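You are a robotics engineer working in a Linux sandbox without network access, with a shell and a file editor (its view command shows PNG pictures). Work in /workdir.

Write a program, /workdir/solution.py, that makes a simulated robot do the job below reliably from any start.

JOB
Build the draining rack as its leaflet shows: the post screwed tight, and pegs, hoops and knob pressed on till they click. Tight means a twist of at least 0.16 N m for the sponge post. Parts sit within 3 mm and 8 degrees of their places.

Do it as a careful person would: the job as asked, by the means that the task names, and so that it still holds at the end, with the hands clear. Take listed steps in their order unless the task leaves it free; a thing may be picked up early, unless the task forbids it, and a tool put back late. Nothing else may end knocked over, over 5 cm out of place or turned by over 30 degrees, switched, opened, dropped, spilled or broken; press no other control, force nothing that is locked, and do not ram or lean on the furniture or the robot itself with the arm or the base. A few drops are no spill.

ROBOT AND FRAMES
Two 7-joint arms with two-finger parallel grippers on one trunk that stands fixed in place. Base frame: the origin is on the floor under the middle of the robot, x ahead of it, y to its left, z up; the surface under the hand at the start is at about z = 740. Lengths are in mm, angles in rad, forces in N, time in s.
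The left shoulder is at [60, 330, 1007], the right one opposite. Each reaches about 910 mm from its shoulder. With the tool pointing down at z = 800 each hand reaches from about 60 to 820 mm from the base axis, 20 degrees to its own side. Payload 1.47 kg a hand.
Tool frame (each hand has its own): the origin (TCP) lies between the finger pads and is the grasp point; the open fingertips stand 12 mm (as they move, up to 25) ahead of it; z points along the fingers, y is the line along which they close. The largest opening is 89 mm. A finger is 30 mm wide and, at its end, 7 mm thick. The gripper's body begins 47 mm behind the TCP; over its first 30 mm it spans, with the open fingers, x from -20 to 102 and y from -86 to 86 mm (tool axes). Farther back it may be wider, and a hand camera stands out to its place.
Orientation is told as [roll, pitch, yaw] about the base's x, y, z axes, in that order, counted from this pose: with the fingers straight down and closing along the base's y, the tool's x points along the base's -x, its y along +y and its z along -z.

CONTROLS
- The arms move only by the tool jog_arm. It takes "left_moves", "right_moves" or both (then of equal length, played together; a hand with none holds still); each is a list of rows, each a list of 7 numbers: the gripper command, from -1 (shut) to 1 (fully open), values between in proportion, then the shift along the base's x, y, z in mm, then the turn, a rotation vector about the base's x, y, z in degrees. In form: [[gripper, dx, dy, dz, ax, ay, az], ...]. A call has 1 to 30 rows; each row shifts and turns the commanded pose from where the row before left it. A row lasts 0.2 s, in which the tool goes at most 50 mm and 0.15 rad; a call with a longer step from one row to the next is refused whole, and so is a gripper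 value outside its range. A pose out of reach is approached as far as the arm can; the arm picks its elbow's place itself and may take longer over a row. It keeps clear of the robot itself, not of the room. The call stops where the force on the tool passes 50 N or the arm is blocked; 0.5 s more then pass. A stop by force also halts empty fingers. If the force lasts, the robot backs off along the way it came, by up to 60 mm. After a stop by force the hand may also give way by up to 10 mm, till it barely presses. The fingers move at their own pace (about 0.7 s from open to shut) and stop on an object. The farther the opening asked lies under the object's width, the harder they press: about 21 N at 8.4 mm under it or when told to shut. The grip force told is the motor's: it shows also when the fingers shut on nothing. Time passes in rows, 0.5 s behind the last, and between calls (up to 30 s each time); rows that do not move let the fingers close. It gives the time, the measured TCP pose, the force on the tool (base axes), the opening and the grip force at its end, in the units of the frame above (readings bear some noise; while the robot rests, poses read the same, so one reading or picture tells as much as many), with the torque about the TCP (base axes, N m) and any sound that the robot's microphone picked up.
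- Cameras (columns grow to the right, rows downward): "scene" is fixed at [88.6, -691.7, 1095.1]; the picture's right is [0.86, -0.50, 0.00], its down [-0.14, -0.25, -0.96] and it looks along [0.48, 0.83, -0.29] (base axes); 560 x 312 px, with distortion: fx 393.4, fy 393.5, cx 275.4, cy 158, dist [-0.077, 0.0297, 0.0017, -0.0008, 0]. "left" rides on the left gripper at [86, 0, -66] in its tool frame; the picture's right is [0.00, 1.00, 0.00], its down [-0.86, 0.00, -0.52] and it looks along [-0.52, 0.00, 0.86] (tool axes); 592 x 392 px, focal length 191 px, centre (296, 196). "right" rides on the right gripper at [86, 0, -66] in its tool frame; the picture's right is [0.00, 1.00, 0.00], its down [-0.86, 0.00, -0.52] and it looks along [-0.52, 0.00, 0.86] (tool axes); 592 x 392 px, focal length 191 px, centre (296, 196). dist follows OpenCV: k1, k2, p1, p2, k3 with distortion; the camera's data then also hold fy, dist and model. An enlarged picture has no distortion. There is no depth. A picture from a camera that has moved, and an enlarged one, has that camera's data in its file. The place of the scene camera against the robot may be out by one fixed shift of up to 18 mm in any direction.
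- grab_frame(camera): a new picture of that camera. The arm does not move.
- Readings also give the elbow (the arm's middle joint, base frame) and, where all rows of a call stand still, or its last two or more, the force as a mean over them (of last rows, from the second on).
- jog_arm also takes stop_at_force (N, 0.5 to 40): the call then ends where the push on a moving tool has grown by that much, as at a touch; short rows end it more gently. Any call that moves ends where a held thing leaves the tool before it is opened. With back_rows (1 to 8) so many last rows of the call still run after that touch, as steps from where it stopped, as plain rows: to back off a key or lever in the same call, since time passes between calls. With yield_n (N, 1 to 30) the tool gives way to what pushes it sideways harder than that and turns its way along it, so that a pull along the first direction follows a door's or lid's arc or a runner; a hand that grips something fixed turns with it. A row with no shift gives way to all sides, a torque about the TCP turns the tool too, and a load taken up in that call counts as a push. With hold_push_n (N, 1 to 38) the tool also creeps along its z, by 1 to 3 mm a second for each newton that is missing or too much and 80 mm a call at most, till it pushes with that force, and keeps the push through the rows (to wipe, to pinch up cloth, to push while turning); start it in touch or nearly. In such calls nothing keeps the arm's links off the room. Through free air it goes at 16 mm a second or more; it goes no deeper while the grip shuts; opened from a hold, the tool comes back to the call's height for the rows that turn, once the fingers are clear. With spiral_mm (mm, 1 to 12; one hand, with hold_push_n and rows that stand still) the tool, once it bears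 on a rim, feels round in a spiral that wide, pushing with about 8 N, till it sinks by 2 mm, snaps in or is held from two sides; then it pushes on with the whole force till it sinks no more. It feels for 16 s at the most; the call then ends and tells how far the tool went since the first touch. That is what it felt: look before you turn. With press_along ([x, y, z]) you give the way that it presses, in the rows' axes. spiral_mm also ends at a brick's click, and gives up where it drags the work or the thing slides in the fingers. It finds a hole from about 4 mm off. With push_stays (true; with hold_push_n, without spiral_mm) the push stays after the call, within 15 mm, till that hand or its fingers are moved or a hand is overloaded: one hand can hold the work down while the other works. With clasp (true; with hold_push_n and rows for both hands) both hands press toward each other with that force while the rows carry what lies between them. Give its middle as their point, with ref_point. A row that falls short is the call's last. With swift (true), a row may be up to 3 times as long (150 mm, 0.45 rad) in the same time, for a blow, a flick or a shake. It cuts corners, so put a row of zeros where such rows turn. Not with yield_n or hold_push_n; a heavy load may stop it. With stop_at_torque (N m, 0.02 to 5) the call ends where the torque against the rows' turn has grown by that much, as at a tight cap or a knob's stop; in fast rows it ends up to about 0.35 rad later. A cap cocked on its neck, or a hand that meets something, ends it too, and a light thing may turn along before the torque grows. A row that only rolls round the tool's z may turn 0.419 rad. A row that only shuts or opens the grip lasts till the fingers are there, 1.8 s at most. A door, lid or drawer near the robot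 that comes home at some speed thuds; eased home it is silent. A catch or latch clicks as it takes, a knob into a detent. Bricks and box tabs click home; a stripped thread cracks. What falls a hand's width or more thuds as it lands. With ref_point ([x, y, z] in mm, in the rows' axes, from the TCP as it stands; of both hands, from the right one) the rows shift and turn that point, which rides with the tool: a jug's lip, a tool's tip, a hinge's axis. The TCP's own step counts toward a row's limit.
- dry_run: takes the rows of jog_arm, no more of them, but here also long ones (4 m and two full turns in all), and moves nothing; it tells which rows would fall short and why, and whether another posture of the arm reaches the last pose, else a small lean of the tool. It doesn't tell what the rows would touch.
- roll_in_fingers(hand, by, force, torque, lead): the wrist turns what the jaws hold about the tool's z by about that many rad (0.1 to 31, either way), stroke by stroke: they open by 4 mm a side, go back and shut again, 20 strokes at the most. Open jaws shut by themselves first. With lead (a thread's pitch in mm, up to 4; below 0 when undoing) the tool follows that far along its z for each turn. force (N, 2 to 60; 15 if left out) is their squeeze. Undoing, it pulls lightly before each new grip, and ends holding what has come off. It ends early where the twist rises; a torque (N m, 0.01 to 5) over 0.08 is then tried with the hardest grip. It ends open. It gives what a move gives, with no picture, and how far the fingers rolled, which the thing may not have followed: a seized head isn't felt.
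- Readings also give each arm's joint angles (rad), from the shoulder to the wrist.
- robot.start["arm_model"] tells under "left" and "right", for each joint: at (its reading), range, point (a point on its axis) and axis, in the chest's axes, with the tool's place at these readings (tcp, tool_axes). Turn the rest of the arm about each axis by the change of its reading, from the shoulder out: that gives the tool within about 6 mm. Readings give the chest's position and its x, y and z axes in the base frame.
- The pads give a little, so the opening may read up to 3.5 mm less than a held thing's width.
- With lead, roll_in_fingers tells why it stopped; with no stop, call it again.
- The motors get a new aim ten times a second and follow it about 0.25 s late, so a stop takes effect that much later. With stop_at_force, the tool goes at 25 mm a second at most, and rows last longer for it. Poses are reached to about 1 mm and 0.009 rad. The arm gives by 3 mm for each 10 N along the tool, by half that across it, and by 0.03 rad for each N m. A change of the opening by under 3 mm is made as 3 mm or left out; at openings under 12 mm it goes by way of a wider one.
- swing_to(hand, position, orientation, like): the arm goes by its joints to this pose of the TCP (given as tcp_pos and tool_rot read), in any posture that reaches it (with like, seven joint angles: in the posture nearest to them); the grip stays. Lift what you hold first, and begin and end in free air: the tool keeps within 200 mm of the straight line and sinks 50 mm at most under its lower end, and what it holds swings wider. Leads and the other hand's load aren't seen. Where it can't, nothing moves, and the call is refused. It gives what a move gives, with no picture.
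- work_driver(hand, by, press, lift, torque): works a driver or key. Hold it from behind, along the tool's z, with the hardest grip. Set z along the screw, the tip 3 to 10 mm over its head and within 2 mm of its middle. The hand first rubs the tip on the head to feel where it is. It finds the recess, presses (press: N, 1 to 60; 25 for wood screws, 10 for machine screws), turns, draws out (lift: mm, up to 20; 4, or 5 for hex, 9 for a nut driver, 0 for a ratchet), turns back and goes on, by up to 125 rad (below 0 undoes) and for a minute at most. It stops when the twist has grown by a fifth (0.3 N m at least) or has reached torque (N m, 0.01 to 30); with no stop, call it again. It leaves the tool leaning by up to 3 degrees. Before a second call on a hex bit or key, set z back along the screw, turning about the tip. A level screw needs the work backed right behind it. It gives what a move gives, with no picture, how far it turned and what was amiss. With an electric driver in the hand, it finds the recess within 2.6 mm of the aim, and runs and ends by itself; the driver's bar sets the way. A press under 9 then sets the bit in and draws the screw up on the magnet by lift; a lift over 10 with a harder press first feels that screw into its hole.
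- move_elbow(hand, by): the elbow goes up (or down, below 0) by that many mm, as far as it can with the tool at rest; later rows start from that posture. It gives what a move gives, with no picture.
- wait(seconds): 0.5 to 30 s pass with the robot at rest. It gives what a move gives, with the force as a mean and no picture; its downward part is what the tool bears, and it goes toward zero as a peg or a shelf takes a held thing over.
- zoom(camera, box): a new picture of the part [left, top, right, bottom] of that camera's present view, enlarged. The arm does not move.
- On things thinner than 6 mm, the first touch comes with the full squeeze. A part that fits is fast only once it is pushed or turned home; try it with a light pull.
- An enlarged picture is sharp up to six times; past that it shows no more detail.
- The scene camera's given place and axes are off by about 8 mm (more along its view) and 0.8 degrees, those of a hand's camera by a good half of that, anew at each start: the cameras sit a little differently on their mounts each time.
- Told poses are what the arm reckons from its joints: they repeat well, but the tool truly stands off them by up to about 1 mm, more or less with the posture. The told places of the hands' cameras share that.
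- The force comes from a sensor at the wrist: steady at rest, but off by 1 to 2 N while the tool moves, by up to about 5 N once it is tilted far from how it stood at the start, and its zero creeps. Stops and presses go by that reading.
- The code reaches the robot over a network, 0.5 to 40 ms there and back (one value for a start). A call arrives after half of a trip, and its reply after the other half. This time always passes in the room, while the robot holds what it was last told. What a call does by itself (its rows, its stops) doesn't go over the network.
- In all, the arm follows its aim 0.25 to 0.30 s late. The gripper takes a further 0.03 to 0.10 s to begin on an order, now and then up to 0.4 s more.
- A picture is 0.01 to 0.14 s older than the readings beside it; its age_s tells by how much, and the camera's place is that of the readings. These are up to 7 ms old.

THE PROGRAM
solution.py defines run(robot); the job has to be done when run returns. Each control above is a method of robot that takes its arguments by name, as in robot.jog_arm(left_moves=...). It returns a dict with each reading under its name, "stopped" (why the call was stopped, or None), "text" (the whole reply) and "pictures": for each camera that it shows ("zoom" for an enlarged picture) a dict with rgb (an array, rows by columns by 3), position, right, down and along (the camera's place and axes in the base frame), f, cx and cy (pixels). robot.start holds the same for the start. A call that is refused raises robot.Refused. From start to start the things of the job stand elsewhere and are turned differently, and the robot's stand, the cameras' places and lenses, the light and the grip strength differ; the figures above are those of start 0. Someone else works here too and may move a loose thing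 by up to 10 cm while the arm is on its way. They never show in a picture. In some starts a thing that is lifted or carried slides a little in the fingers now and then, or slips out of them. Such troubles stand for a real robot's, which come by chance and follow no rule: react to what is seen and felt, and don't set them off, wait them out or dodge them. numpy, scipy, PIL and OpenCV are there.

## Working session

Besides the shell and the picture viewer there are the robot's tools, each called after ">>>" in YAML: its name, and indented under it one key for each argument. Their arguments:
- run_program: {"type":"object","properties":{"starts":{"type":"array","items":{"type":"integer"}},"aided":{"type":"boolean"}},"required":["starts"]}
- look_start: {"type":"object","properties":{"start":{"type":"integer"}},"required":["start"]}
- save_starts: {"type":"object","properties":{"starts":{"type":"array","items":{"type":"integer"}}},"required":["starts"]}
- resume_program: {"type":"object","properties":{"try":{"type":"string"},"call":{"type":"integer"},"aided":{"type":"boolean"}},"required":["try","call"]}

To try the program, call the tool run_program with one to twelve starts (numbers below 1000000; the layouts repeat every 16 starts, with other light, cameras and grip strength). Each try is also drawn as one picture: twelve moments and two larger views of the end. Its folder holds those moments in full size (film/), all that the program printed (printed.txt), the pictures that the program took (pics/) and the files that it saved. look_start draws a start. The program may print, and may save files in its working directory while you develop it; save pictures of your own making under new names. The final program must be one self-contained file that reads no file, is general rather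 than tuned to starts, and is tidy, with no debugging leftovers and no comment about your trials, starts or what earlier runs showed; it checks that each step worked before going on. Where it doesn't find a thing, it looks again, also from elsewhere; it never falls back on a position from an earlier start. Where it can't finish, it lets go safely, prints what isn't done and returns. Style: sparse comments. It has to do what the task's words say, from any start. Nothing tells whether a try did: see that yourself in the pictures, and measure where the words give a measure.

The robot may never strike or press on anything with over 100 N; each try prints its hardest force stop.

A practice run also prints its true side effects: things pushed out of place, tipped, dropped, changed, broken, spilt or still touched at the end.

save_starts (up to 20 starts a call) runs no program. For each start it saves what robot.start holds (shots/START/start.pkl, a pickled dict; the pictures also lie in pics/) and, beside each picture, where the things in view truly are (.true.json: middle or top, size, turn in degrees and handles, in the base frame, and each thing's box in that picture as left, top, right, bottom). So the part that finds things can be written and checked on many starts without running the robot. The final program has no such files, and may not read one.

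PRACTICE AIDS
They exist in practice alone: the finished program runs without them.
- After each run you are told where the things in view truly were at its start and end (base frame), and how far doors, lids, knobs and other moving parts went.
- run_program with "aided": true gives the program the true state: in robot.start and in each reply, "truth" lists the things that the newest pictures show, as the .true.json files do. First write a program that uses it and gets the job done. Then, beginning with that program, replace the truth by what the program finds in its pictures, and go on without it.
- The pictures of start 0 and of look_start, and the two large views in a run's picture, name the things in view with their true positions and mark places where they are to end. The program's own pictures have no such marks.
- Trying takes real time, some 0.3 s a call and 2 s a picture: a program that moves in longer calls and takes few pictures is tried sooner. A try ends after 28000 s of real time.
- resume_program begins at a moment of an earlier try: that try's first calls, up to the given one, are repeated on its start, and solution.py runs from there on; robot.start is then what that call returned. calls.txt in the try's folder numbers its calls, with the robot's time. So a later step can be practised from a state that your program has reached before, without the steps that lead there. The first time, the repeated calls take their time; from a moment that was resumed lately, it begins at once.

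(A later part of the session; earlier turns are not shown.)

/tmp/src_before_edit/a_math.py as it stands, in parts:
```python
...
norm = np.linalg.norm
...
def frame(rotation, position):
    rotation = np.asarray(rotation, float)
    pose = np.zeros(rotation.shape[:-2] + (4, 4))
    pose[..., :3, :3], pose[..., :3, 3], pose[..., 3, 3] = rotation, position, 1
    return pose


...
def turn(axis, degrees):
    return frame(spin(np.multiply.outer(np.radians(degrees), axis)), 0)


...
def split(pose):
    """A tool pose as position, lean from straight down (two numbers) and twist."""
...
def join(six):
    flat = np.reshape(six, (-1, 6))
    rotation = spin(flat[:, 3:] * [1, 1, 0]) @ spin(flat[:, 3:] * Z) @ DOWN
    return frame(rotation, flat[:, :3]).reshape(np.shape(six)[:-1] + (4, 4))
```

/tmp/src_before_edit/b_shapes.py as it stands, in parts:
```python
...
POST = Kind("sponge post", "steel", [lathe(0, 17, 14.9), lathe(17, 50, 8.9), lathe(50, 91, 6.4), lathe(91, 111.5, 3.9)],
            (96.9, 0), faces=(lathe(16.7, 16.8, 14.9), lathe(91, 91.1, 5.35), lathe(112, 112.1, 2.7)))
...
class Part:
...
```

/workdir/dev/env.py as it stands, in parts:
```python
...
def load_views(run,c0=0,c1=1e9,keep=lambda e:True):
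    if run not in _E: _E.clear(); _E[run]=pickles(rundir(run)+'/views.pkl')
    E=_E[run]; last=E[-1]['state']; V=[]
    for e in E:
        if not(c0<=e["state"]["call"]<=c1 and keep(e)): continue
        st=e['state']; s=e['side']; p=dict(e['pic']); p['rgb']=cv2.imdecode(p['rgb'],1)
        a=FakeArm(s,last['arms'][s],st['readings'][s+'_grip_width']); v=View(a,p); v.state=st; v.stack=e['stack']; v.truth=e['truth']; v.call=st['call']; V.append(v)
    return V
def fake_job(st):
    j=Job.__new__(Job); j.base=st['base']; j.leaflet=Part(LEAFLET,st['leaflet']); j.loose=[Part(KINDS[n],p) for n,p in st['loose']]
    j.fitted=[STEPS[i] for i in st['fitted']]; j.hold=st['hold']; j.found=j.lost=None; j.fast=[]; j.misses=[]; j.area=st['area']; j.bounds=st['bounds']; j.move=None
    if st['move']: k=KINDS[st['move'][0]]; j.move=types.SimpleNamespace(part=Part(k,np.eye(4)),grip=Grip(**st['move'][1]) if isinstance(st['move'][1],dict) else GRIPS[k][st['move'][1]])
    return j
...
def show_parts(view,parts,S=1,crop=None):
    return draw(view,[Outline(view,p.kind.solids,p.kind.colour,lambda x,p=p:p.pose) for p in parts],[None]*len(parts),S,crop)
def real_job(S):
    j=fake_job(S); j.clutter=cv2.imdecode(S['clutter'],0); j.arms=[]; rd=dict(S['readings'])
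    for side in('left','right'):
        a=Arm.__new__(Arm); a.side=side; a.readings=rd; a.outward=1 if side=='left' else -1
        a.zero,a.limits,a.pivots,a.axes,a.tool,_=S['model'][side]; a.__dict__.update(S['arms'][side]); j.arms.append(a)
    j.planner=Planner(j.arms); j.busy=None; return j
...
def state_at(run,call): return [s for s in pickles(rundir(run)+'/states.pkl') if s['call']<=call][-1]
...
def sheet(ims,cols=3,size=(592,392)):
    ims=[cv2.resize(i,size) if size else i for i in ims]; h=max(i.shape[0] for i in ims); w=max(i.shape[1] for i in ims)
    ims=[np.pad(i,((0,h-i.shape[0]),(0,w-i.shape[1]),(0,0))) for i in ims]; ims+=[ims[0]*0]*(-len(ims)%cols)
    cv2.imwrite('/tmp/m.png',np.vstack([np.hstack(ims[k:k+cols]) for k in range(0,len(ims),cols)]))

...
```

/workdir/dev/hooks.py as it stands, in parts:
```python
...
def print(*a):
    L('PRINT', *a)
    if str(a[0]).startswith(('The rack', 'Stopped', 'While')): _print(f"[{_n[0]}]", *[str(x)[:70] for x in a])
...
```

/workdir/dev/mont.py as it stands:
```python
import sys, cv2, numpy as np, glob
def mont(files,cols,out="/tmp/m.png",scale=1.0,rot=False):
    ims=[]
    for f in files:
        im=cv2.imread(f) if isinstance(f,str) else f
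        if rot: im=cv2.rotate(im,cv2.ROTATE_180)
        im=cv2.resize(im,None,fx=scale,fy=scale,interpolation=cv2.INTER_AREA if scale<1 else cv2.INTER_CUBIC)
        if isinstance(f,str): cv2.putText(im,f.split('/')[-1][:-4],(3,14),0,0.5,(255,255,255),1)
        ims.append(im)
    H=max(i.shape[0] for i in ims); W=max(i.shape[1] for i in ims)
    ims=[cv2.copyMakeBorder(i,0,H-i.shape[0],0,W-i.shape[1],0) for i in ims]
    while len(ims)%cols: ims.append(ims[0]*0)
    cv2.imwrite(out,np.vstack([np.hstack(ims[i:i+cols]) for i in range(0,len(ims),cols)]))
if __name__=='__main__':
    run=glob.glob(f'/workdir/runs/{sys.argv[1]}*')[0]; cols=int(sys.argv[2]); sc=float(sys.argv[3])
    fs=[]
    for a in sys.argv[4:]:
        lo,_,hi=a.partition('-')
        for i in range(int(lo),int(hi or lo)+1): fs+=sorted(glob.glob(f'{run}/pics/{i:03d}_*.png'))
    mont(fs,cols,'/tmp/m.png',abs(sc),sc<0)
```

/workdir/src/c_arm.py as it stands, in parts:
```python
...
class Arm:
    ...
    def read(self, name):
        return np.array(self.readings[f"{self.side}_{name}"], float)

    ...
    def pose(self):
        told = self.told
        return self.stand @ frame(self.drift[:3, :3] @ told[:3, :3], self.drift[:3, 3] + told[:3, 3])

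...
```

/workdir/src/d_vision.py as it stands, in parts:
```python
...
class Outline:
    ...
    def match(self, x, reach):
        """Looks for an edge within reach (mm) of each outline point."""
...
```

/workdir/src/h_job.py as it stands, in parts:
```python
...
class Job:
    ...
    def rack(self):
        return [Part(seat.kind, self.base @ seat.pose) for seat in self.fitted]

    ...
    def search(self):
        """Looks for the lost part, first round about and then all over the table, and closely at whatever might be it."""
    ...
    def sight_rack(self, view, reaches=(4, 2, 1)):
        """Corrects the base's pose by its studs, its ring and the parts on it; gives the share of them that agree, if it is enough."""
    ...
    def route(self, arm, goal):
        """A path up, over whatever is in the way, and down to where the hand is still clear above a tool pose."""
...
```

View /tmp/m.png

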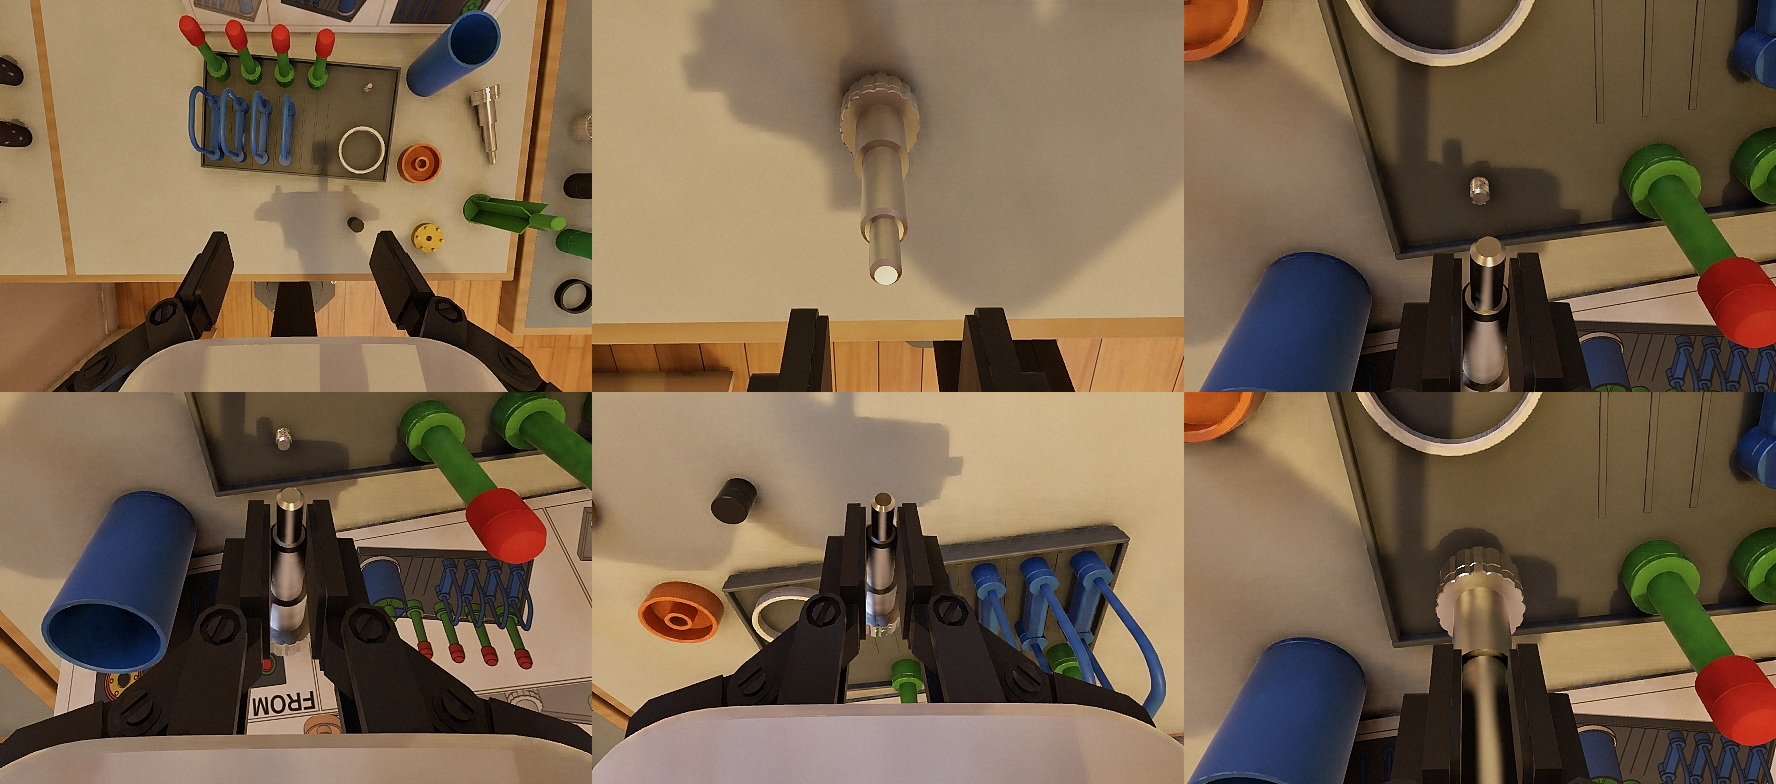

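```bash
cd /workdir; for r in 028_start41 028_start43 036_start77; do echo == $r; grep -B7 -A5 " pop" runs/$r/log.txt | cut -c1-170; done
cat > /tmp/a.py <<'E'
exec(open('/workdir/dev/env.py').read())
S=state_at('036_start75',631); j=real_job(S); arm=j.arms[1]
V=load_views('036_start75',633,649); print(V[0].state['readings']['right_joint angles'],V[1].state['readings']['right_joint angles'],V[1].state['readings']['right_tool_rot'],V[0].state['readings']['right_tool_rot'])
print(V[1].state['hold'], V[1].state['base'], S['base'])
print([ (n,p[:3,3]) for n,p in S['loose']]); print(S['fitted'])
E
python3 /tmp/a.py
```

```text
== 028_start41
[1539 1698]    sight_part q 0.13 n 72 [-0.   0.2 -0.1  0.  -0.1  0. ]
[1539 1698]  search
[1548 1705]   candidates [('1.50', [481.0, -247.0, 750.0], [-3.0, -10.0, -0.0], 0), ('1.45', [481.0, -247.0, 750.0], [3.0, 10.0, 0.0], 0), ('1.15', [608.0, -142.0, 774.0]
[1557 1714]   candidates [('1.27', [482.0, -252.0, 750.0], [-2.0, -10.0, -0.0], 0), ('1.26', [482.0, -252.0, 750.0], [2.0, 10.0, 0.0], 0), ('1.18', [525.0, -178.0, 766.0]
[1557 1714] PRINT found knob [ 482.1 -251.9  750.4] [-2.4 -9.7 -0. ] False False
[1557 1714] MOVE knob [ 482.1 -251.9  750.4] right lean 126- skew 0 cost 9.7 [513.2  93.2 750.4]
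[1560 1720]    sight_part q 0.19 n 82 [-2.3  2.8  0.2]
[1564 1723]     r 3 stop_at_f=7 [ 487.2 -218.1  805.4] F [-0.9 -0.1  0.2] w 34.6 row 2 (right hand): TOUCH pop
[1564 1723] PRINT knob: the fingers met something on the way to the knob
[1566 1726]     r 13 [ 309.8 -519.8 1000. ] F [-0.3  0.7  0.1] w 88.8  snap
[1566 1726] MOVE knob [ 479.8 -249.1  750.4] left lean 126- skew 0 cost 10.3 [442.   44.4 750.4]
[1569 1732]    sight_part q 0.27 n 82 [-1.1  2.9  0.1]
[1569 1732]  search
--
[1598 1758]   candidates [('1.31', [527.0, -178.0, 750.0], [-9.0, 5.0, -0.0], 0), ('1.30', [527.0, -178.0, 750.0], [9.0, -5.0, 0.0], 0), ('1.27', [529.0, -177.0, 750.0], 
[1598 1758] PRINT found knob [ 526.9 -178.4  750.4] [-8.9  4.6 -0. ] False False
[1600 1763] MOVE knob [ 526.9 -178.4  750.4] left lean 54+ skew 0 cost 7.5 [442.  54. 740.]
[1603 1772]    sight_part q 0.50 n 84 [ 4.3 -0.6  3.2]
[1608 1775]     l 3 stop_at_f=7 [ 507.8 -167.6  780.9] F [-0.3  2.2  0.1] w 35.6 row 3 (left hand): TOUCH 
[1608 1775] PRINT knob: the fingers met something on the way to the knob
[1608 1775] PRINT Stopped the knob could not be fitted
[1612 1783]     l 30 [ 309.8  520.4 1000.9] F [-0.2  0.3 -0.4] w 88.8  pop
[1612 1783] STEP 16 cutlery beaker
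[1612 1783] MOVE cutlery beaker [ 449.5 -302.8  779.6] left lean 15+ skew 0 cost 2.5 final
[1615 1789]    sight_part q 0.97 n 229 [ 0.  -2.3]
[1621 1795]     grip 0 58.1 28.0 [ 449.1 -303.8  820. ] [-0.4  0.5 -0.2]
[1621 1795]  insert
--
[1641 1813] PRINT found cutlery beaker [ 449.6 -120.8  776. ] [ 8.6 -4.4  2.5] True True
[1641 1813] MOVE cutlery beaker [ 449.6 -120.8  776. ] right lean 45+ skew 0 cost 2.9 final
[1646 1824]    sight_part q 0.98 n 250 [0.6 0.7 0.1 0.4 1.  0.1]
[1652 1830]     grip 0 56.8 27.3 [ 468.7 -130.1  798.2] [-0.9  0.8  2.4]
[1653 1832]     r 5 stop_at_f=9 [ 474.9 -134.1  813.5] F [-0.3  0.2 -0.8] w 56.8  
[1654 1834]     r 9 stop_at_f=9 [ 474.8 -134.5  858.3] F [-0.4  0.2 -1. ] w 56.8  
[1654 1834]  insert
[1656 1837]     r 11 [500.7 -16.  841.7] F [-4.   1.   0.4] w 56.8  pop
[1657 1837]    sight_rack q 0.10 n 231 [ 0.3  0.3 -0.   0.1]
[1657 1837]  find_rack
[1666 1843]    sight_rack q 0.05 n 753 [-0.3 -2.6 -0.  -0.4]
[1666 1843]    sight_rack q 0.06 n 774 [ 4.4 -8.1 -0.  -0.1]
[1666 1843]    sight_rack q 0.06 n 923 [  6.6 -10.7   0.   -0.8]
--
[1719 1891]   candidates [('1.74', [449.0, -42.0, 769.0], [10.0, -2.0, 0.0], 0), ('1.72', [449.0, -42.0, 769.0], [-10.0, 2.0, -0.0], 0), ('1.67', [449.0, -41.0, 769.0], [
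[1728 1898]   candidates [('1.98', [449.0, -42.0, 769.0], [-10.0, 2.0, 0.0], 0), ('1.96', [449.0, -42.0, 769.0], [-10.0, 2.0, 0.0], 0), ('1.96', [448.0, -42.0, 769.0], [-
[1728 1898] PRINT found cutlery beaker [448.5 -41.5 769. ] [-9.8  2.2  0. ] False False
[1730 1904] MOVE cutlery beaker [448.5 -41.5 769. ] left lean 90- skew 0 cost 6.5 [498.  -75.7 769. ]
[1733 1908]    sight_part q 0.53 n 281 [-1.  -0.7 -0.2]
[1739 1914]     grip 0 57.8 27.9 [461.7 -45.1 780.4] [-0.4  0.5 -0.5]
[1739 1914]  put_down
[1741 1917]     l 12 [497.7 -50.8 797.7] F [-5.3  3.1  4.4] w 57.8  pop
[1742 1917]    sight_load q 0.98/0.98 [ 1.3 -0.   1.2] [-0.2  0.1  0. ]
[1743 1918]     l 1 stop_at_f=7 [497.  -50.6 797.7] F [-3.9  3.1  2.6] w 57.8 row 1 (left hand): TOUCH 
[1744 1919]     l 11 stop_at_f=3 [497.  -50.6 798.3] F [-2.6  2.3  1.5] w 57.8 row 3 (left hand): TOUCH 
[1745 1920]     grip 72 71.3 0.0 [494.8 -51.1 799.9] [-6.9  3.5  4.4]
[1748 1922] MOVE cutlery beaker [498. -36. 769.] left lean 45- skew 0 cost 3.0 final
== 028_start43
[1196 1172] PRINT knob: the fingers met something on the way to the knob
[1198 1172] MOVE knob [596.4 118.2 750.4] left lean 54+ skew 0 cost 9.0 [590.  94. 740.]
[1201 1178]    sight_part q 0.36 n 82 [ 0.1  1.8 -1.3]
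[1206 1183]     l 3 stop_at_f=7 [597.9 142.3 775.9] F [-2.7  1.3  3.3] w 34.6 row 3 (left hand): TOUCH 
[1206 1183] PRINT knob: the fingers met something on the way to the knob
[1208 1183] MOVE knob [596.5 119.9 750.4] left lean 90+ skew 0 cost 10.7 [514.   34.4 750.4]
[1213 1187]    sight_part q 0.40 n 83 [ 0.4 -2.1  0.5]
[1217 1189]     l 3 stop_at_f=7 [595.1 118.  790. ] F [-4.4  2.7  2. ] w 35.6 row 3 (left hand): TOUCH pop
[1217 1189] PRINT knob: the fingers met something on the way to the knob
[1219 1190] MOVE knob [596.9 117.8 750.4] left lean 54+ skew 0 cost 10.8 [590.  94. 740.]
[1224 1193]    sight_part q 0.37 n 82 [ 0.1  1.3 -0.3]
[1229 1197]     l 3 stop_at_f=7 [597.9 142.7 775.7] F [-2.5  1.4  3.3] w 34.3 row 3 (left hand): TOUCH 
[1229 1197] PRINT knob: the fingers met something on the way to the knob
== 036_start77
[532 490]  insert
[535 494]    sight_rack q 0.86 n 1156 [ 0.1 -0.1  0.5  0. ]
[539 499]    sight_load q 0.96/0.96 [0.2 0.1 0.1] [-0.5 -0.4  0. ]
[542 504]     l 9 stop_at_f=2.5 [ 638.  -142.1  840. ] F [-0.6 -0.5  0.9] w 5.9 row 9 (left hand): TOUCH 
[547 507]     bear 8 [ 0.4 -0.2  2.6  0.1  0. ] -> [ 0.5 -0.6  2.5 -0.1  0.2] F [0.  0.2 0.6] 
[547 507]         2.5:2(0.8) 2.4:5(1.1) 2.4:7(1.9) 2.3:9(1.5) 2.5:1(0.2)
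[554 512]     l 1 [ 637.2 -143.7  838.7] F [-2.6  0.9 16.5] w 5.9  snap
[555 514]     l 2 [ 637.1 -143.3  838.7] F [0.  0.3 0.6] w 5.9  pop
[555 514]     bear 26 [ 0.5 -0.6  2.5 -0.1  0.2] -> [-0.1 -1.7  1.3 -0.2  0.3] F [0.8 0.9 0.1] snappop
[555 514]         2.5:4(1.6) 2.5:5(1.4) 2.3:8(2.5) 2.3:10(0.6) 2.2:13(1.2) 2.2:15(2.4) 1.3:16(2.3) 1.3:0(1.2)
[556 514]     l 1 [ 636.8 -143.7  838.2] F [-0.6 -0.6  0.2] w 19.9  snap
[556 514]     grip 20 19.9 0.1 [ 636.8 -143.7  838.2] [-0.6 -0.6  0.2]
[562 517]    sight_rack q 0.86 n 1640 [-0.1  0.2  0.8 -0.1]
[0.744, 0.815, 0.15, 1.026, -0.112, 1.311, 0.878] [-0.01, 0.864, 0.574, 1.194, -0.457, 1.21, -2.342] [0.0, 0.002, -0.239] [0.003, -0.006, 3.14]
[[ 1.    0.    0.   -0.48]
 [ 0.   -1.    0.    0.  ]
 [ 0.    0.   -1.   79.57]
 [ 0.    0.    0.    1.  ]] [[ -0.09   1.     0.   657.44]
 [ -1.    -0.09   0.   -14.11]
 [  0.     0.     1.   739.94]
 [  0.     0.     0.     1.  ]] [[ -0.09   1.     0.   657.44]
 [ -1.    -0.09   0.   -14.11]
 [  0.     0.     1.   739.94]
 [  0.     0.     0.     1.  ]]
[('cutlery beaker', array([ 723.73, -203.49,  740.  ])), ('cutlery divider', array([ 521.59, -303.07,  740.  ])), ('sponge dish', array([ 593.24, -197.95,  740.  ])), ('brush hanger', array([ 475.73, -220.9 ,  740.  ])), ('knob', array([ 499.31, -102.28,  740.  ])), ('sponge post', array([518., 166., 740.]))]
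[0, 1, 2, 3, 4, 5, 6, 7, 8, 9, 10, 11]
```

```bash
cd /workdir; cat > /tmp/a.py <<'E'
exec(open('/workdir/dev/env.py').read())
S=state_at('036_start75',631); j=real_job(S); arm=j.arms[1]
V=load_views('036_start75',633,649); st=V[1].state
j.loose=[p for p in j.loose if p.kind is not POST]; j.hold=st['hold']; j.move=types.SimpleNamespace(part=Part(POST,np.eye(4)))
rd=arm.readings; rd.update(V[0].state['readings']); rd['right_tcp_pos']=np.array([519,166.4,819.6])-arm.stand[:3,3]; rd['right_grip_width']=12.8; arm.asked=0
for yaw in (0,):
    goal=frame(arm.pose[:3,:3],(700.3,-112.3,859.8))
    for tw in (0,-40,40):
        P=j.route(arm,goal@turn(Z,tw)); print(tw,len(P)); print(P[:,:3,3].round(1))
for p in j.rack()[8:]: print(p.middle, np.vstack(p.solids)[:,2].max())
E
python3 /tmp/a.py; for d in runs/03[26]*; do echo -n "$(basename $d) $(grep -E '^\[[0-9]+ [0-9]+\] +[lr] [0-9]+ ' $d/log.txt | grep -o 'snap' | wc -l)-$(grep -E '^\[[0-9]+ [0-9]+\] +[lr] [0-9]+ ' $d/log.txt | grep -o 'pop' | wc -l); "; done
```

```text
0 12
[[ 520.2  165.7  820. ]
 [ 520.2  165.7  834.6]
 [ 544.   129.   834.6]
 [ 561.8  101.4  855.4]
 [ 568.7   90.8  896.3]
 [ 582.6   69.3  923.6]
 [ 606.4   32.6  923.6]
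 [ 630.2   -4.1  923.6]
 [ 650.7  -35.7  915.9]
 [ 659.1  -48.8  880.2]
 [ 680.2  -81.3  871.9]
 [ 700.3 -112.3  860.6]]
-40 12
[[ 520.2  165.7  820. ]
 [ 520.2  165.7  834.6]
 [ 544.1  128.8  834.6]
 [ 562.   101.1  855.9]
 [ 568.8   90.7  897.1]
 [ 583.3   68.3  923.6]
 [ 607.2   31.4  923.6]
 [ 631.2   -5.6  923.6]
 [ 650.6  -35.6  913.7]
 [ 654.9  -42.2  870.4]
 [ 676.4  -75.3  860.6]
 [ 700.3 -112.3  860.6]]
40 12
[[ 520.2  165.7  820. ]
 [ 520.2  165.7  834.6]
 [ 543.8  129.3  834.6]
 [ 561.6  101.9  854.8]
 [ 568.6   91.   895.1]
 [ 581.8   70.7  923.5]
 [ 605.3   34.3  923.6]
 [ 628.9   -2.1  923.6]
 [ 650.3  -35.1  918.6]
 [ 657.4  -46.1  880.2]
 [ 678.3  -78.4  868.6]
 [ 700.3 -112.3  860.6]]
[642.69 105.6  790.67] 829.4092278250088
[639.76  71.73 790.67] 829.4092278250088
[636.84  37.85 790.67] 829.4092278250088
[633.91   3.98 790.67] 829.4092278250088
032_start64 9-0; 032_start65 9-0; 032_start66 8-0; 032_start67 8-0; 032_start68 9-0; 032_start69 9-0; 032_start70 9-0; 032_start71 9-0; 036_start72 9-0; 036_start73 9-0; 036_start74 9-0; 036_start75 9-1; 036_start76 9-0; 036_start77 10-1; 036_start78 9-0; 036_start79 9-0; 036_start80 9-0; 036_start81 9-0; 036_start82 9-0; 036_start83 9-0; 
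```

```bash
cd /workdir; cat > dev/sq.py <<'E'
import sys,glob,re,collections,numpy as np
D=collections.defaultdict(list)
for pat in sys.argv[1:]:
  for d in sorted(glob.glob(f'/workdir/runs/{pat}*')):
    try: L=open(d+'/log.txt').read().split('\n')
    except: continue
    kind=None;n=0
    for i,l in enumerate(L):
        m=re.match(r'\[(\d+) \d+\] STEP \d+ (.*)',l)
        if m: kind=m[2]
        m=re.search(r'sits q (\S+) n (\d+) \[(.*?)\]',l)
        if m: D[kind].append((float(m[1]),int(m[2]),round(float(np.linalg.norm([float(x) for x in m[3].split()])),1),d.split('/')[-1].replace('start',''),l.split()[0][1:]))
for k,v in D.items():
    h=np.array([x[0] for x in v]); print(k,len(v),np.percentile(h,[0,5,25,50,75,95,100]).round(2),'max shift',sorted(x[2] for x in v)[-4:])
    print('     ',*[' '.join(map(str,x))+';' for x in sorted(v)[:(24 if 'divider' in k else 9)]])
E
python3 dev/sq.py 028 029 03; cat src/e_find.py | sed -n 1,315p
```

```text
cup peg 147 [0.36 0.61 0.69 0.85 0.92 0.95 0.97] max shift [0.9, 0.9, 1.0, 2.1]
      0.36 121 0.5 032_64 113; 0.4 122 0.6 036_72 269; 0.42 116 0.7 030_58 151; 0.56 101 0.5 032_64 133; 0.58 114 0.5 036_74 188; 0.58 116 0.3 036_78 228; 0.6 113 0.2 036_83 70; 0.61 115 0.5 032_69 57; 0.62 101 0.4 030_58 169;
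peg tip 142 [0.31 0.58 0.74 0.83 0.9  0.95 0.97] max shift [1.8, 1.8, 1.8, 1.9]
      0.31 99 1.3 029_46 234; 0.32 99 1.1 032_68 276; 0.34 106 1.6 036_72 506; 0.47 91 1.2 030_59 277; 0.47 100 1.2 032_64 309; 0.53 116 0.7 036_76 579; 0.58 99 1.3 036_82 423; 0.58 101 1.6 036_83 268; 0.58 114 1.4 032_64 379;
plate hoop 145 [0.59 0.76 0.83 0.87 0.9  0.94 0.96] max shift [0.6, 0.6, 0.6, 0.7]
      0.59 218 0.6 036_82 535; 0.72 249 0.2 036_73 639; 0.74 261 0.1 036_73 711; 0.75 250 0.3 032_67 454; 0.75 257 0.6 028_38 544; 0.76 225 0.2 036_82 497; 0.76 245 0.3 036_78 439; 0.76 246 0.2 030_59 427; 0.76 254 0.3 036_77 523;
sponge post 74 [0.   0.61 0.66 0.72 0.76 0.94 0.95] max shift [0.5, 0.5, 0.5, 0.7]
      0.0 0 0.0 030_63 633; 0.19 152 0.2 028_42 1658; 0.57 213 0.2 031_49 746; 0.6 215 0.3 028_41 877; 0.62 151 0.5 036_72 838; 0.62 152 0.2 036_73 799; 0.63 215 0.1 028_38 804; 0.63 217 0.2 036_77 706; 0.64 119 0.0 028_43 913;
sponge dish 47 [0.   0.02 0.14 0.98 0.98 0.98 0.98] max shift [0.8, 1.0, 1.0, 1.1]
      0.0 196 0.0 031_48 1028; 0.0 196 0.0 031_48 1316; 0.01 195 0.0 031_48 1220; 0.04 192 0.0 031_48 932; 0.04 194 0.0 031_48 1124; 0.04 194 0.0 031_48 980; 0.05 194 0.0 031_48 1556; 0.07 194 0.0 031_48 1268; 0.1 196 0.2 031_48 1076;
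brush hanger 40 [0.02 0.04 0.29 0.9  0.94 0.97 0.97] max shift [1.2, 1.2, 1.4, 1.5]
      0.02 147 0.0 031_48 1750; 0.04 149 0.1 031_48 2184; 0.04 151 0.0 031_48 1978; 0.05 147 0.0 031_48 2028; 0.05 147 0.1 031_48 2133; 0.05 149 0.0 031_48 1928; 0.06 147 0.0 031_48 1700; 0.07 148 0.0 031_48 1878; 0.09 150 0.1 031_48 1831;
cutlery beaker 30 [0.68 0.69 0.73 0.76 0.79 0.9  0.91] max shift [0.9, 0.9, 1.1, 1.5]
      0.68 243 0.5 028_38 3039; 0.69 228 1.1 036_75 985; 0.7 224 0.4 032_69 745; 0.71 243 0.4 036_77 872; 0.71 251 0.8 029_44 807; 0.72 244 0.7 032_68 760; 0.72 244 0.9 030_63 933; 0.73 242 0.5 036_79 739; 0.73 243 0.6 030_59 863;
cutlery divider 28 [0.25 0.32 0.46 0.54 0.64 0.69 0.7 ] max shift [1.0, 1.0, 1.0, 1.2]
      0.25 64 0.6 036_79 770; 0.29 65 0.8 036_80 830; 0.38 64 1.0 030_59 894; 0.41 65 0.5 036_76 1041; 0.42 65 0.5 029_44 838; 0.44 58 1.0 036_81 846; 0.45 58 0.2 031_49 972; 0.46 55 0.7 036_83 953; 0.49 51 0.3 030_58 800; 0.49 65 1.0 030_63 985; 0.51 51 0.6 032_71 812; 0.51 65 1.2 036_75 1016; 0.52 65 0.3 032_70 951; 0.54 59 0.1 032_65 1000; 0.54 65 0.9 029_45 762; 0.55 58 0.4 029_46 783; 0.55 58 0.5 036_73 1019; 0.59 65 0.9 031_50 1278; 0.62 51 1.0 032_68 791; 0.64 52 0.5 036_72 1048; 0.64 74 0.9 028_38 3186; 0.65 51 0.6 030_55 805; 0.66 52 0.4 036_74 806; 0.67 51 0.5 036_78 814;
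knob 27 [0.68 0.71 0.76 0.77 0.82 0.93 0.94] max shift [1.0, 1.1, 1.2, 1.4]
      0.68 74 0.8 032_68 730; 0.71 74 1.0 036_82 1745; 0.72 74 0.6 032_64 749; 0.72 74 0.6 036_81 784; 0.74 72 0.1 036_79 709; 0.74 74 0.7 031_49 912; 0.76 74 0.5 036_80 769; 0.76 74 0.6 030_59 834; 0.76 74 0.9 029_45 701;
# ---------------------------------------------------------------- finding things

CELL = 4.0
UNSEEN = 0.4        # the share of a colour that is granted to what no view can see


def volume(views, colour, low, high, layers, hidden):
    """For each cell above a patch of table: how much the views show the colour there, and the weight of those that see it."""
    size = tuple(int(n) for n in (np.subtract(high, low)[::-1] // CELL + 1))
    total = np.zeros((layers, size[1], size[0], 2), np.float32)
    for view, mask in zip(views, hidden):
        seen = np.float32(mask == 0)
        image = np.dstack([np.float32(view.shows(colour)) * seen, seen])
        lens = np.array([[view.f, 0, view.centre[0]], [0, view.f, view.centre[1]], [0, 0, 1]]) @ inv(view.pose)[:3]
        for layer in range(layers):
            plane = np.array([[0, CELL, low[0]], [CELL, 0, low[1]], [0, 0, TABLE + (layer + 0.5) * CELL], [0, 0, 1]])
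            total[layer] += cv2.warpPerspective(image, lens @ plane, size, flags=cv2.INTER_LINEAR | cv2.WARP_INVERSE_MAP)
    return total[..., 0] / (total[..., 1] + 0.05), total[..., 1]


def probes(kind, tilt):
    """Points inside a part that rests on the table, and points on the table around it."""
    solids, shares = placed(kind.rest(tilt), kind.solids), (0.94, 0.8) if kind is BASE else (0.65, 0.3)
    inside, gap = np.vstack([s.mean(0) + share * (s[::len(s) // 10 * 2 + 1] - s.mean(0)) for s in solids for share in shares]), 9
    if kind.colour == "steel":      # it shows by its glints, which spread beyond it and which any sharp edge resembles
        inside, gap = apply(kind.rest(tilt), core(kind)), 22
    print_ = np.zeros((400, 400), np.uint8)
    for solid in solids:
        if solid[:, 2].min() < TABLE + 20:
            cv2.fillConvexPoly(print_, cv2.convexHull(np.int32(solid[:, :2] + 200)), 1)
    around = cv2.findContours(cv2.dilate(print_, disc(gap)), cv2.RETR_EXTERNAL, cv2.CHAIN_APPROX_NONE)[0][0][:, 0] - 200
    around = around[::len(around) // 24]
    return inside, np.c_[around, np.full(len(around), TABLE + 5)]


def guesses(kind, tilts, views, hidden, low, high):
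    """Poses at which the pictures show this kind's colour and shape, the best first."""
    margin = 170 if kind is BASE else 92
    low, high = np.subtract(low, margin), np.add(high, margin)
    layers = int(max(apply(kind.rest(tilt), np.vstack(kind.solids))[:, 2].max() for tilt in tilts) - TABLE) // int(CELL) + 2
    filled, _ = volume(views, kind.colour, low, high, layers, hidden)
    edge = int(margin // CELL)
    cells = np.argwhere(filled[:4, edge:-edge, edge:-edge].max(0) > 0.3) + edge
    found = []
    for tilt in tilts if len(cells) else ():
        shapes = probes(kind, tilt)
        poses = turn(Z, kind.turns(tilt, 4 if kind is BASE else 10))
        scores = []
        for pose in poses:
            steps = [np.int32(np.round((apply(pose, points) - (0, 0, TABLE + CELL / 2)) / CELL)) for points in shapes]
            inside, around = (filled[s[:, 2].clip(0), cells[:, :1] + s[:, 0], cells[:, 1:] + s[:, 1]].mean(1) for s in steps)
            scores.append(inside - 0.8 * around)
        best, score = np.argmax(scores, 0), np.max(scores, 0)
        while score.max() > 0.25:
            k = score.argmax()
            found.append((score[k], shift(*(low + cells[k] * CELL)) @ poses[best[k]] @ kind.rest(tilt)))
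            score[norm(cells - cells[k], axis=1) * CELL < (100 if kind is BASE else 18)] = 0
    return sorted(found, key=lambda guess: -guess[0])


def moved(pose, centre):
    """The pose as a function of a small shift and a turn about a centre."""
    return lambda x: shift(*centre) @ nudge(x) @ shift(*-centre) @ pose


def refine(part, views, hidden, reaches=(6, 4, 2, 1)):
    """The part's pose as its outline shows it, and the share of the outline that agrees."""
    place = moved(part.pose, part.middle)
    spread = (6, 6, 0, 0, 0, 0.15 if part.kind.folds or part.pose[2, 2] ** 2 < 0.9 else 0)
    x, quality = fit([Outline(view, part.kind.solids, part.kind.colour, place, mask) for view, mask in zip(views, hidden)],
                     np.multiply((1.5, 1.5, 1, 0.05, 0.05, 0.05), len(views)) if part.askew else spread, reaches)
    return place(x), quality


def screens(views, part, others):
    """For each view, the pixels in which the hand or another part may hide this part's outline."""
    masks = []
    for view in views:
        eye = view.pose[:3, 3]
        front = [o for o in others if o.kind in KIT and (o.kind.colour == part.kind.colour or norm(o.middle - eye) < norm(part.middle - eye) + 10)]
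        masks.append(view.hand() | view.cover([solid for other in front for solid in other.solids], 1 + view.f / 150))
    return masks


def overlap(a, b):
    corners = [np.vstack([s for s in part.solids])[:, :2] for part in (a, b)]
    return cv2.intersectConvexConvex(*(cv2.convexHull(np.float32(c)) for c in corners))[0] > 60


def in_sight(part, views):
    return np.mean([view.contains(view.project(part.middle)) for view in views])


def locate(kind, views, low, high, others, count, tilts, least):
    """Up to count parts of a kind that lie within a patch of table, apart from the other parts."""
    hidden = [view.hand() for view in views]
    fits = []
    for score, pose in guesses(kind, tilts, views, hidden, low, high):
        part = Part(kind, pose)
        if len(fits) < 2 * count + 4 and not any(overlap(part, other) for other in others):
            part.pose, quality = refine(part, views, screens(views, part, others))
            fits.append((score + quality, part))
    found = []
    for score, part in sorted(fits, key=lambda pair: -pair[0] - 0.4 * in_sight(pair[1], views)):
        if score > least and not any(overlap(part, other) for other in others + found):
            found.append(part)
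    return found[:count]


def colour_test(kind, views, others, ground):
    """A function that tells for points in space how much the views that see them show this kind's colour there."""
    images = []
    for view in views:
        image = view.shows(kind.colour)
        weight = 1.0 - view.hand()
        for other in others:
            if other.kind in KIT:
                weight *= np.where(view.cover(other.solids, 1), image * (other.kind.colour != kind.colour), 1)
        images.append(np.pad(np.float32(np.dstack([image * weight, weight]))[1:-1, 1:-1], ((1, 1), (1, 1), (0, 0))))

    def shown(points):
        colour, weight = np.moveaxis(sum(sample(image, view.project(points)) for view, image in zip(views, images)), -1, 0)
        missing = np.maximum(3 - weight, 0)
        return (colour + UNSEEN * missing) / (weight + missing) - np.clip(ground.depth(points[..., None, :], 0) / 10 - 0.3, 0, 1)

    return shown


@lru_cache(None)
def core(kind):
    """Some points just under a part's surface."""
    points = np.vstack([0.85 * (skin([solid], 4) - solid.mean(0)) + solid.mean(0) for solid in kind.solids])
    return np.random.default_rng(0).permutation(points)[:120]


def strays(kind, shown, low, high):
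    """Parts that may lie anyhow, on or against other things: random poses climb towards where the kind's colour is shown."""
    dice, middle = np.random.default_rng(0), core(kind).mean(0)
    points = core(kind) - middle
    slabs = np.moveaxis(np.mgrid[low[0]:high[0]:CELL, low[1]:high[1]:CELL, TABLE + 3:TABLE + 120:CELL], 0, -1)
    cells = np.vstack([slab[shown(slab) > 0.6] for slab in slabs])
    if not len(cells):
        return []
    rotations = Rotation.from_quat(dice.normal(size=(12000, 4))).as_matrix()
    poses = frame(rotations, dice.choice(cells, 12000) - (rotations @ dice.choice(points, 12000)[..., None])[..., 0])
    scores = shown(apply(poses, points)).mean(1)
    for count, size in zip(np.geomspace(1500, 150, 160), np.geomspace(5, 0.4, 160)):
        best = np.argsort(-scores)[:int(count)]
        steps = size * dice.normal(size=(2, len(best), 3))
        tries = poses[best] @ frame(spin(steps[0] / norm(points, axis=1).max()), steps[1])
        score = shown(apply(tries, points)).mean(1)
        poses, scores = np.where((score > scores[best])[:, None, None], tries, poses[best]), np.maximum(score, scores[best])
    parts = []
    for pose in poses[np.argsort(-scores)] @ shift(*-middle):
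        if len(parts) < 8 and not any(near(part, pose, 15, 30) for part in parts):
            parts.append(Part(kind, pose, True))
    return parts


def near(part, pose, distance, degrees):
    """Whether a part lies within this distance and angle of a pose, whatever its turn about its own axis."""
    return norm(part.middle - Part(part.kind, pose).middle) < distance and angle_between(part.pose[:3, 2], pose[:3, 2]) < degrees


def laid_flat(part, ground):
    """The part as it would rest on the table or on the base's floor, in the ways that are close to its pose."""
    for tilt in part.kind.tilts:
        ahead = part.pose[:, 2 if tilt % 180 else 0]
        rest = Part(part.kind, turn(Z, np.degrees(np.arctan2(ahead[1], ahead[0]))) @ part.kind.rest(tilt))
        rest.pose = shift(*(part.middle - rest.middle)[:2], min(ground.top[ground.cells(part.middle)], FLOOR)) @ rest.pose
        if near(part, rest.pose, 15, 45):
            yield rest


def contrast(solids, pose, view, hidden):
    """How strongly a view shows edges along the outline of some solids."""
    outline = Outline(view, solids, None, lambda x: pose, hidden)
    outline.match(None, 0.5)
    return np.sum(np.sqrt(np.maximum(outline.strength, 0))) / (len(outline.strength) + 10)


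def true_turn(part, view, hidden):
    """The part's pose, turned to where its marks lie on edges."""
    poses = part.pose @ turn(Z, wrap(part.kind.turns(0, 2), 360 / part.kind.folds))
    return max(poses, key=lambda pose: contrast(part.kind.marks, pose, view, hidden))


def right_way(part, view, hidden):
    """From -1 to 1: how much the end that faces the camera speaks for the part's lying this way round, and not the other."""
    for sign, pose in ((1, part.pose), (-1, part.pose @ part.kind.overturn)) if part.kind.ends else ():
        details, height, least = part.kind.ends
        if unit(apply(inv(pose), view.pose[:3, 3]) - height * Z)[2] * (1 if height else -1) > 0.35:
            pose, quality = refine(replace(part, pose=pose), [view], [hidden], (3, 2, 1))
            shown = max(contrast(details, turned, view, hidden) for turned in pose @ turn(Z, part.kind.turns(0, 4)))
            return sign * np.clip(shown - least, -1, 1) * (quality > 0.4)
    return 0


def spill(part, view, hidden):
    """How much a view shows a part's colour well outside its outline."""
    outline = Outline(view, part.kind.solids, None, lambda x: part.pose, hidden)
    _, pixels, normals = outline.trace(None)
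    return sample(np.float32(view.shows(part.kind.colour) * (hidden == 0)), pixels + 14 * outline.scale * normals).mean() if len(pixels) else 0


def rate(part, views, others):
    """Refines a part's pose and tells how well its outline, its surroundings and its ends agree with the views."""
    hidden = screens(views, part, others)
    part.pose = refine(part, views, hidden, (3, 2, 1))[0]
    return np.mean([refine(part, [view], [mask], (2, 1))[1] - 0.7 * spill(part, view, mask) + 0.1 * right_way(part, view, mask)
                    for view, mask in zip(views, hidden)])


def candidates(expected, views, low, high, others, ground):
    """Where a part may be, as expected or lying anyhow: scores up to about 2 and parts, the best first."""
    kind = expected.kind
    shown = colour_test(kind, views, others, ground)
    parts = strays(kind, shown, low, high) + [Part(kind, expected.pose, True)]
    parts += [rest for part in parts for rest in laid_flat(part, ground)] + locate(kind, views, low, high, others, 3, kind.tilts, 0.5)
    if kind.ends:
        parts += [replace(part, pose=part.pose @ kind.overturn) for part in parts]
    scores, support = [], Terrain(ground.top, others)
    for part in parts:
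        outline, points = rate(part, views, others), apply(part.pose, core(kind))
        doubt = 0.07 * part.askew + 0.3 * (1 - in_sight(part, views)) + 0.5 * ramp(-support.depth(points, 9), 10, 30)
        scores.append(outline + shown(points[None]).mean() - doubt)
    flat = [part.pose for part in parts if not part.askew]
    return sorted(((score, part) for score, part in zip(scores, parts) if not (part.askew and any(near(part, pose, 3.5, 10) for pose in flat))),
                  key=lambda pair: -pair[0])


def find_base(views, low, high):
    """The base's pose to within some millimetres; its ring and studs tell which way round it lies."""
    hidden = [view.hand() for view in views]
    fits = []
    for _, pose in guesses(BASE, (0,), views, hidden, low, high)[:3]:
        for way in (0, 180):
            places, quality = [], 0
            for view, mask in zip(views, hidden):
                place = moved(pose @ turn(Z, way), pose[:3, 3])
                x, share = fit([Outline(view, [TRAY], "grey", place, mask), Outline(view, STUD_TOPS + RING_TOP, "white", place, mask)],
                               (10, 10, 0, 0, 0, 0.05), (14, 8, 4, 2))
                places.append(x)
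                quality += share / len(views)
            fits.append((quality, place(np.median(places, 0))))
    return max(fits, key=lambda f: f[0], default=(0, shift(*np.mean([low, high], 0), TABLE)))


def follow_base(views, base, seats):
    """The pose, within a hand's width of an earlier one, at which the views show the colours of the base and of the parts on it."""
    inside, around = (points - TABLE * Z for points in probes(BASE, 0))
    tests = [("grey", inside, 1), ("grey", around, -1.5), ("grey", RING_TOP[0][:60:4] * (0.98, 0.98, 1), -0.7)]
    tests += [(seat.kind.colour, apply(seat.pose, core(seat.kind)[:16]), 0.25) for seat in seats if seat.kind.colour in HUES]
    images = {colour: [np.float32(np.where(view.hand(), UNSEEN, view.shows(colour))) for view in views]
              for colour in {test[0] for test in tests}}
    dice, poses = np.random.default_rng(0), base[None]
    for size in (100, 25, 10, 4):
        x, y, angle = dice.uniform(-size, size, (3, 8000 if size > 50 else 3000))
        poses = shifts(np.c_[x, y, 0 * x]) @ dice.choice(poses, len(x)) @ turn(Z, angle / 4)
        score = sum(weight * sample(image, view.project(apply(poses, points))).mean(1)
                    for colour, points, weight in tests for view, image in zip(views, images[colour]))
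        poses = poses[np.argsort(-score)[:10]]
    return poses[0]


def find_leaflet(views, base):
    """The leaflet leans behind the base: on its plane the prints in all views fall together."""
    across, up = np.meshgrid(np.arange(-270, 271, 3.0), np.arange(3, 130, 3.0))
    sheet = np.stack([up * np.sin(LEAFLET_LEAN), across, up * np.cos(LEAFLET_LEAN)], -1)
    images = [np.dstack([np.log(view.smooth.mean(2) + 10), np.float32(view.hand() == 0)]) for view in views]

    def agreement(pose):
        prints = []
        for view, image in zip(views, images):
            pixels = view.project(apply(pose, sheet))
            light, free = np.moveaxis(sample(image, pixels), 2, 0)
            prints.append(np.tanh(10 * (light - cv2.GaussianBlur(light, (0, 0), 2))) * free * view.contains(pixels, 8))
        return (np.sum(prints, 0) ** 2 - np.sum(np.square(prints), 0)).mean(0)

    pose = shift(base[0, 3] + 125, base[1, 3], TABLE)
    for steps in ([shift(x) for x in range(-60, 121, 4)], turn(Z, np.arange(-8, 8.1)), [shift(x) for x in range(-6, 7, 2)]):
        pose = max((pose @ step for step in steps), key=lambda pose: agreement(pose).sum())
    columns = agreement(pose)
    columns = np.convolve(np.minimum(columns, np.median(columns) / 2), np.ones(131), "same")
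    return pose @ shift(y=np.mean(across[0, columns > 0.985 * columns.max()]))


def calibrate(arm, views, base):
    """Finds how the camera sits on this hand, from the fingers and the base. Gives the base's pose as this arm sees it."""
    def seen_from(view, pose):
        return lambda x: view.pose @ inv(nudge(x[:6])) @ inv(view.pose) @ pose(x)

    def tray(x):
        return shift(*x[6:9]) @ base @ turn(Z, x[9])

    for reaches in ((12, 8, 5), (4, 3, 2, 1)):
        outlines = []
        for view in views:
            root = view.cover(placed(view.tool, [box((-20, 20), (-90, 90), (-60, fingertip(view.opening) - 33))]))
            outlines += [Outline(view, finger_solids(view.opening), "black", seen_from(view, lambda x, tool=view.tool: tool), root, 0.2),
                         Outline(view, STUD_TOPS + RING_TOP, "white", seen_from(view, tray), None, 0.25)]
            if reaches[0] > 10:
                outlines.append(Outline(view, [TRAY], "grey", seen_from(view, tray), None, 1))
        x, _ = fit(outlines, [5] * 3 + [0.012] * 3 + [8, 8, 0.5, 2], reaches)
        base, arm.mount = tray(x), arm.mount @ nudge(x[:6])
    return base


def table_colour(views):
    spots = np.array([(x, y, TABLE) for x in range(450, 760, 10) for y in range(-300, 300, 10)])
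    colours = np.vstack([sample(view.smooth, pixels[view.contains(pixels)])[:, 0] for view in views for pixels in [view.project(spots)]])
    order = np.argsort(colours.sum(1))
    return np.median(colours[order[int(0.55 * len(order)):int(0.9 * len(order))]], 0)
```

```bash
cd /workdir; cat > /tmp/a.py <<'E'
exec(open('/workdir/dev/env.py').read())
ims=[]
for run,call in [('029_start46',234),('032_start68',276),('036_start72',506),('030_start59',277),('032_start64',309),('036_start76',579),('036_start82',423),('036_start83',268),('032_start64',113),('036_start72',269),('030_start58',151),('036_start79',770),('036_start80',830),('030_start59',894),('036_start76',1041)]:
    v=load_views(run,call,call)[0]; j=fake_job(v.state); j.arms=[]; j.sight_rack(v)
    seat=j.fitted[-1]; part=Part(seat.kind,j.base@seat.pose)
    im=show_parts(v,[part],3,30); s=300/max(im.shape[:2]); im=cv2.resize(im,None,fx=s,fy=s); cv2.putText(im,run[:3]+run[-2:],(2,14),0,.5,(255,255,255)); ims.append(im)
sheet(ims,5,None)
E
python3 /tmp/a.py
```

```text
(no output)
```

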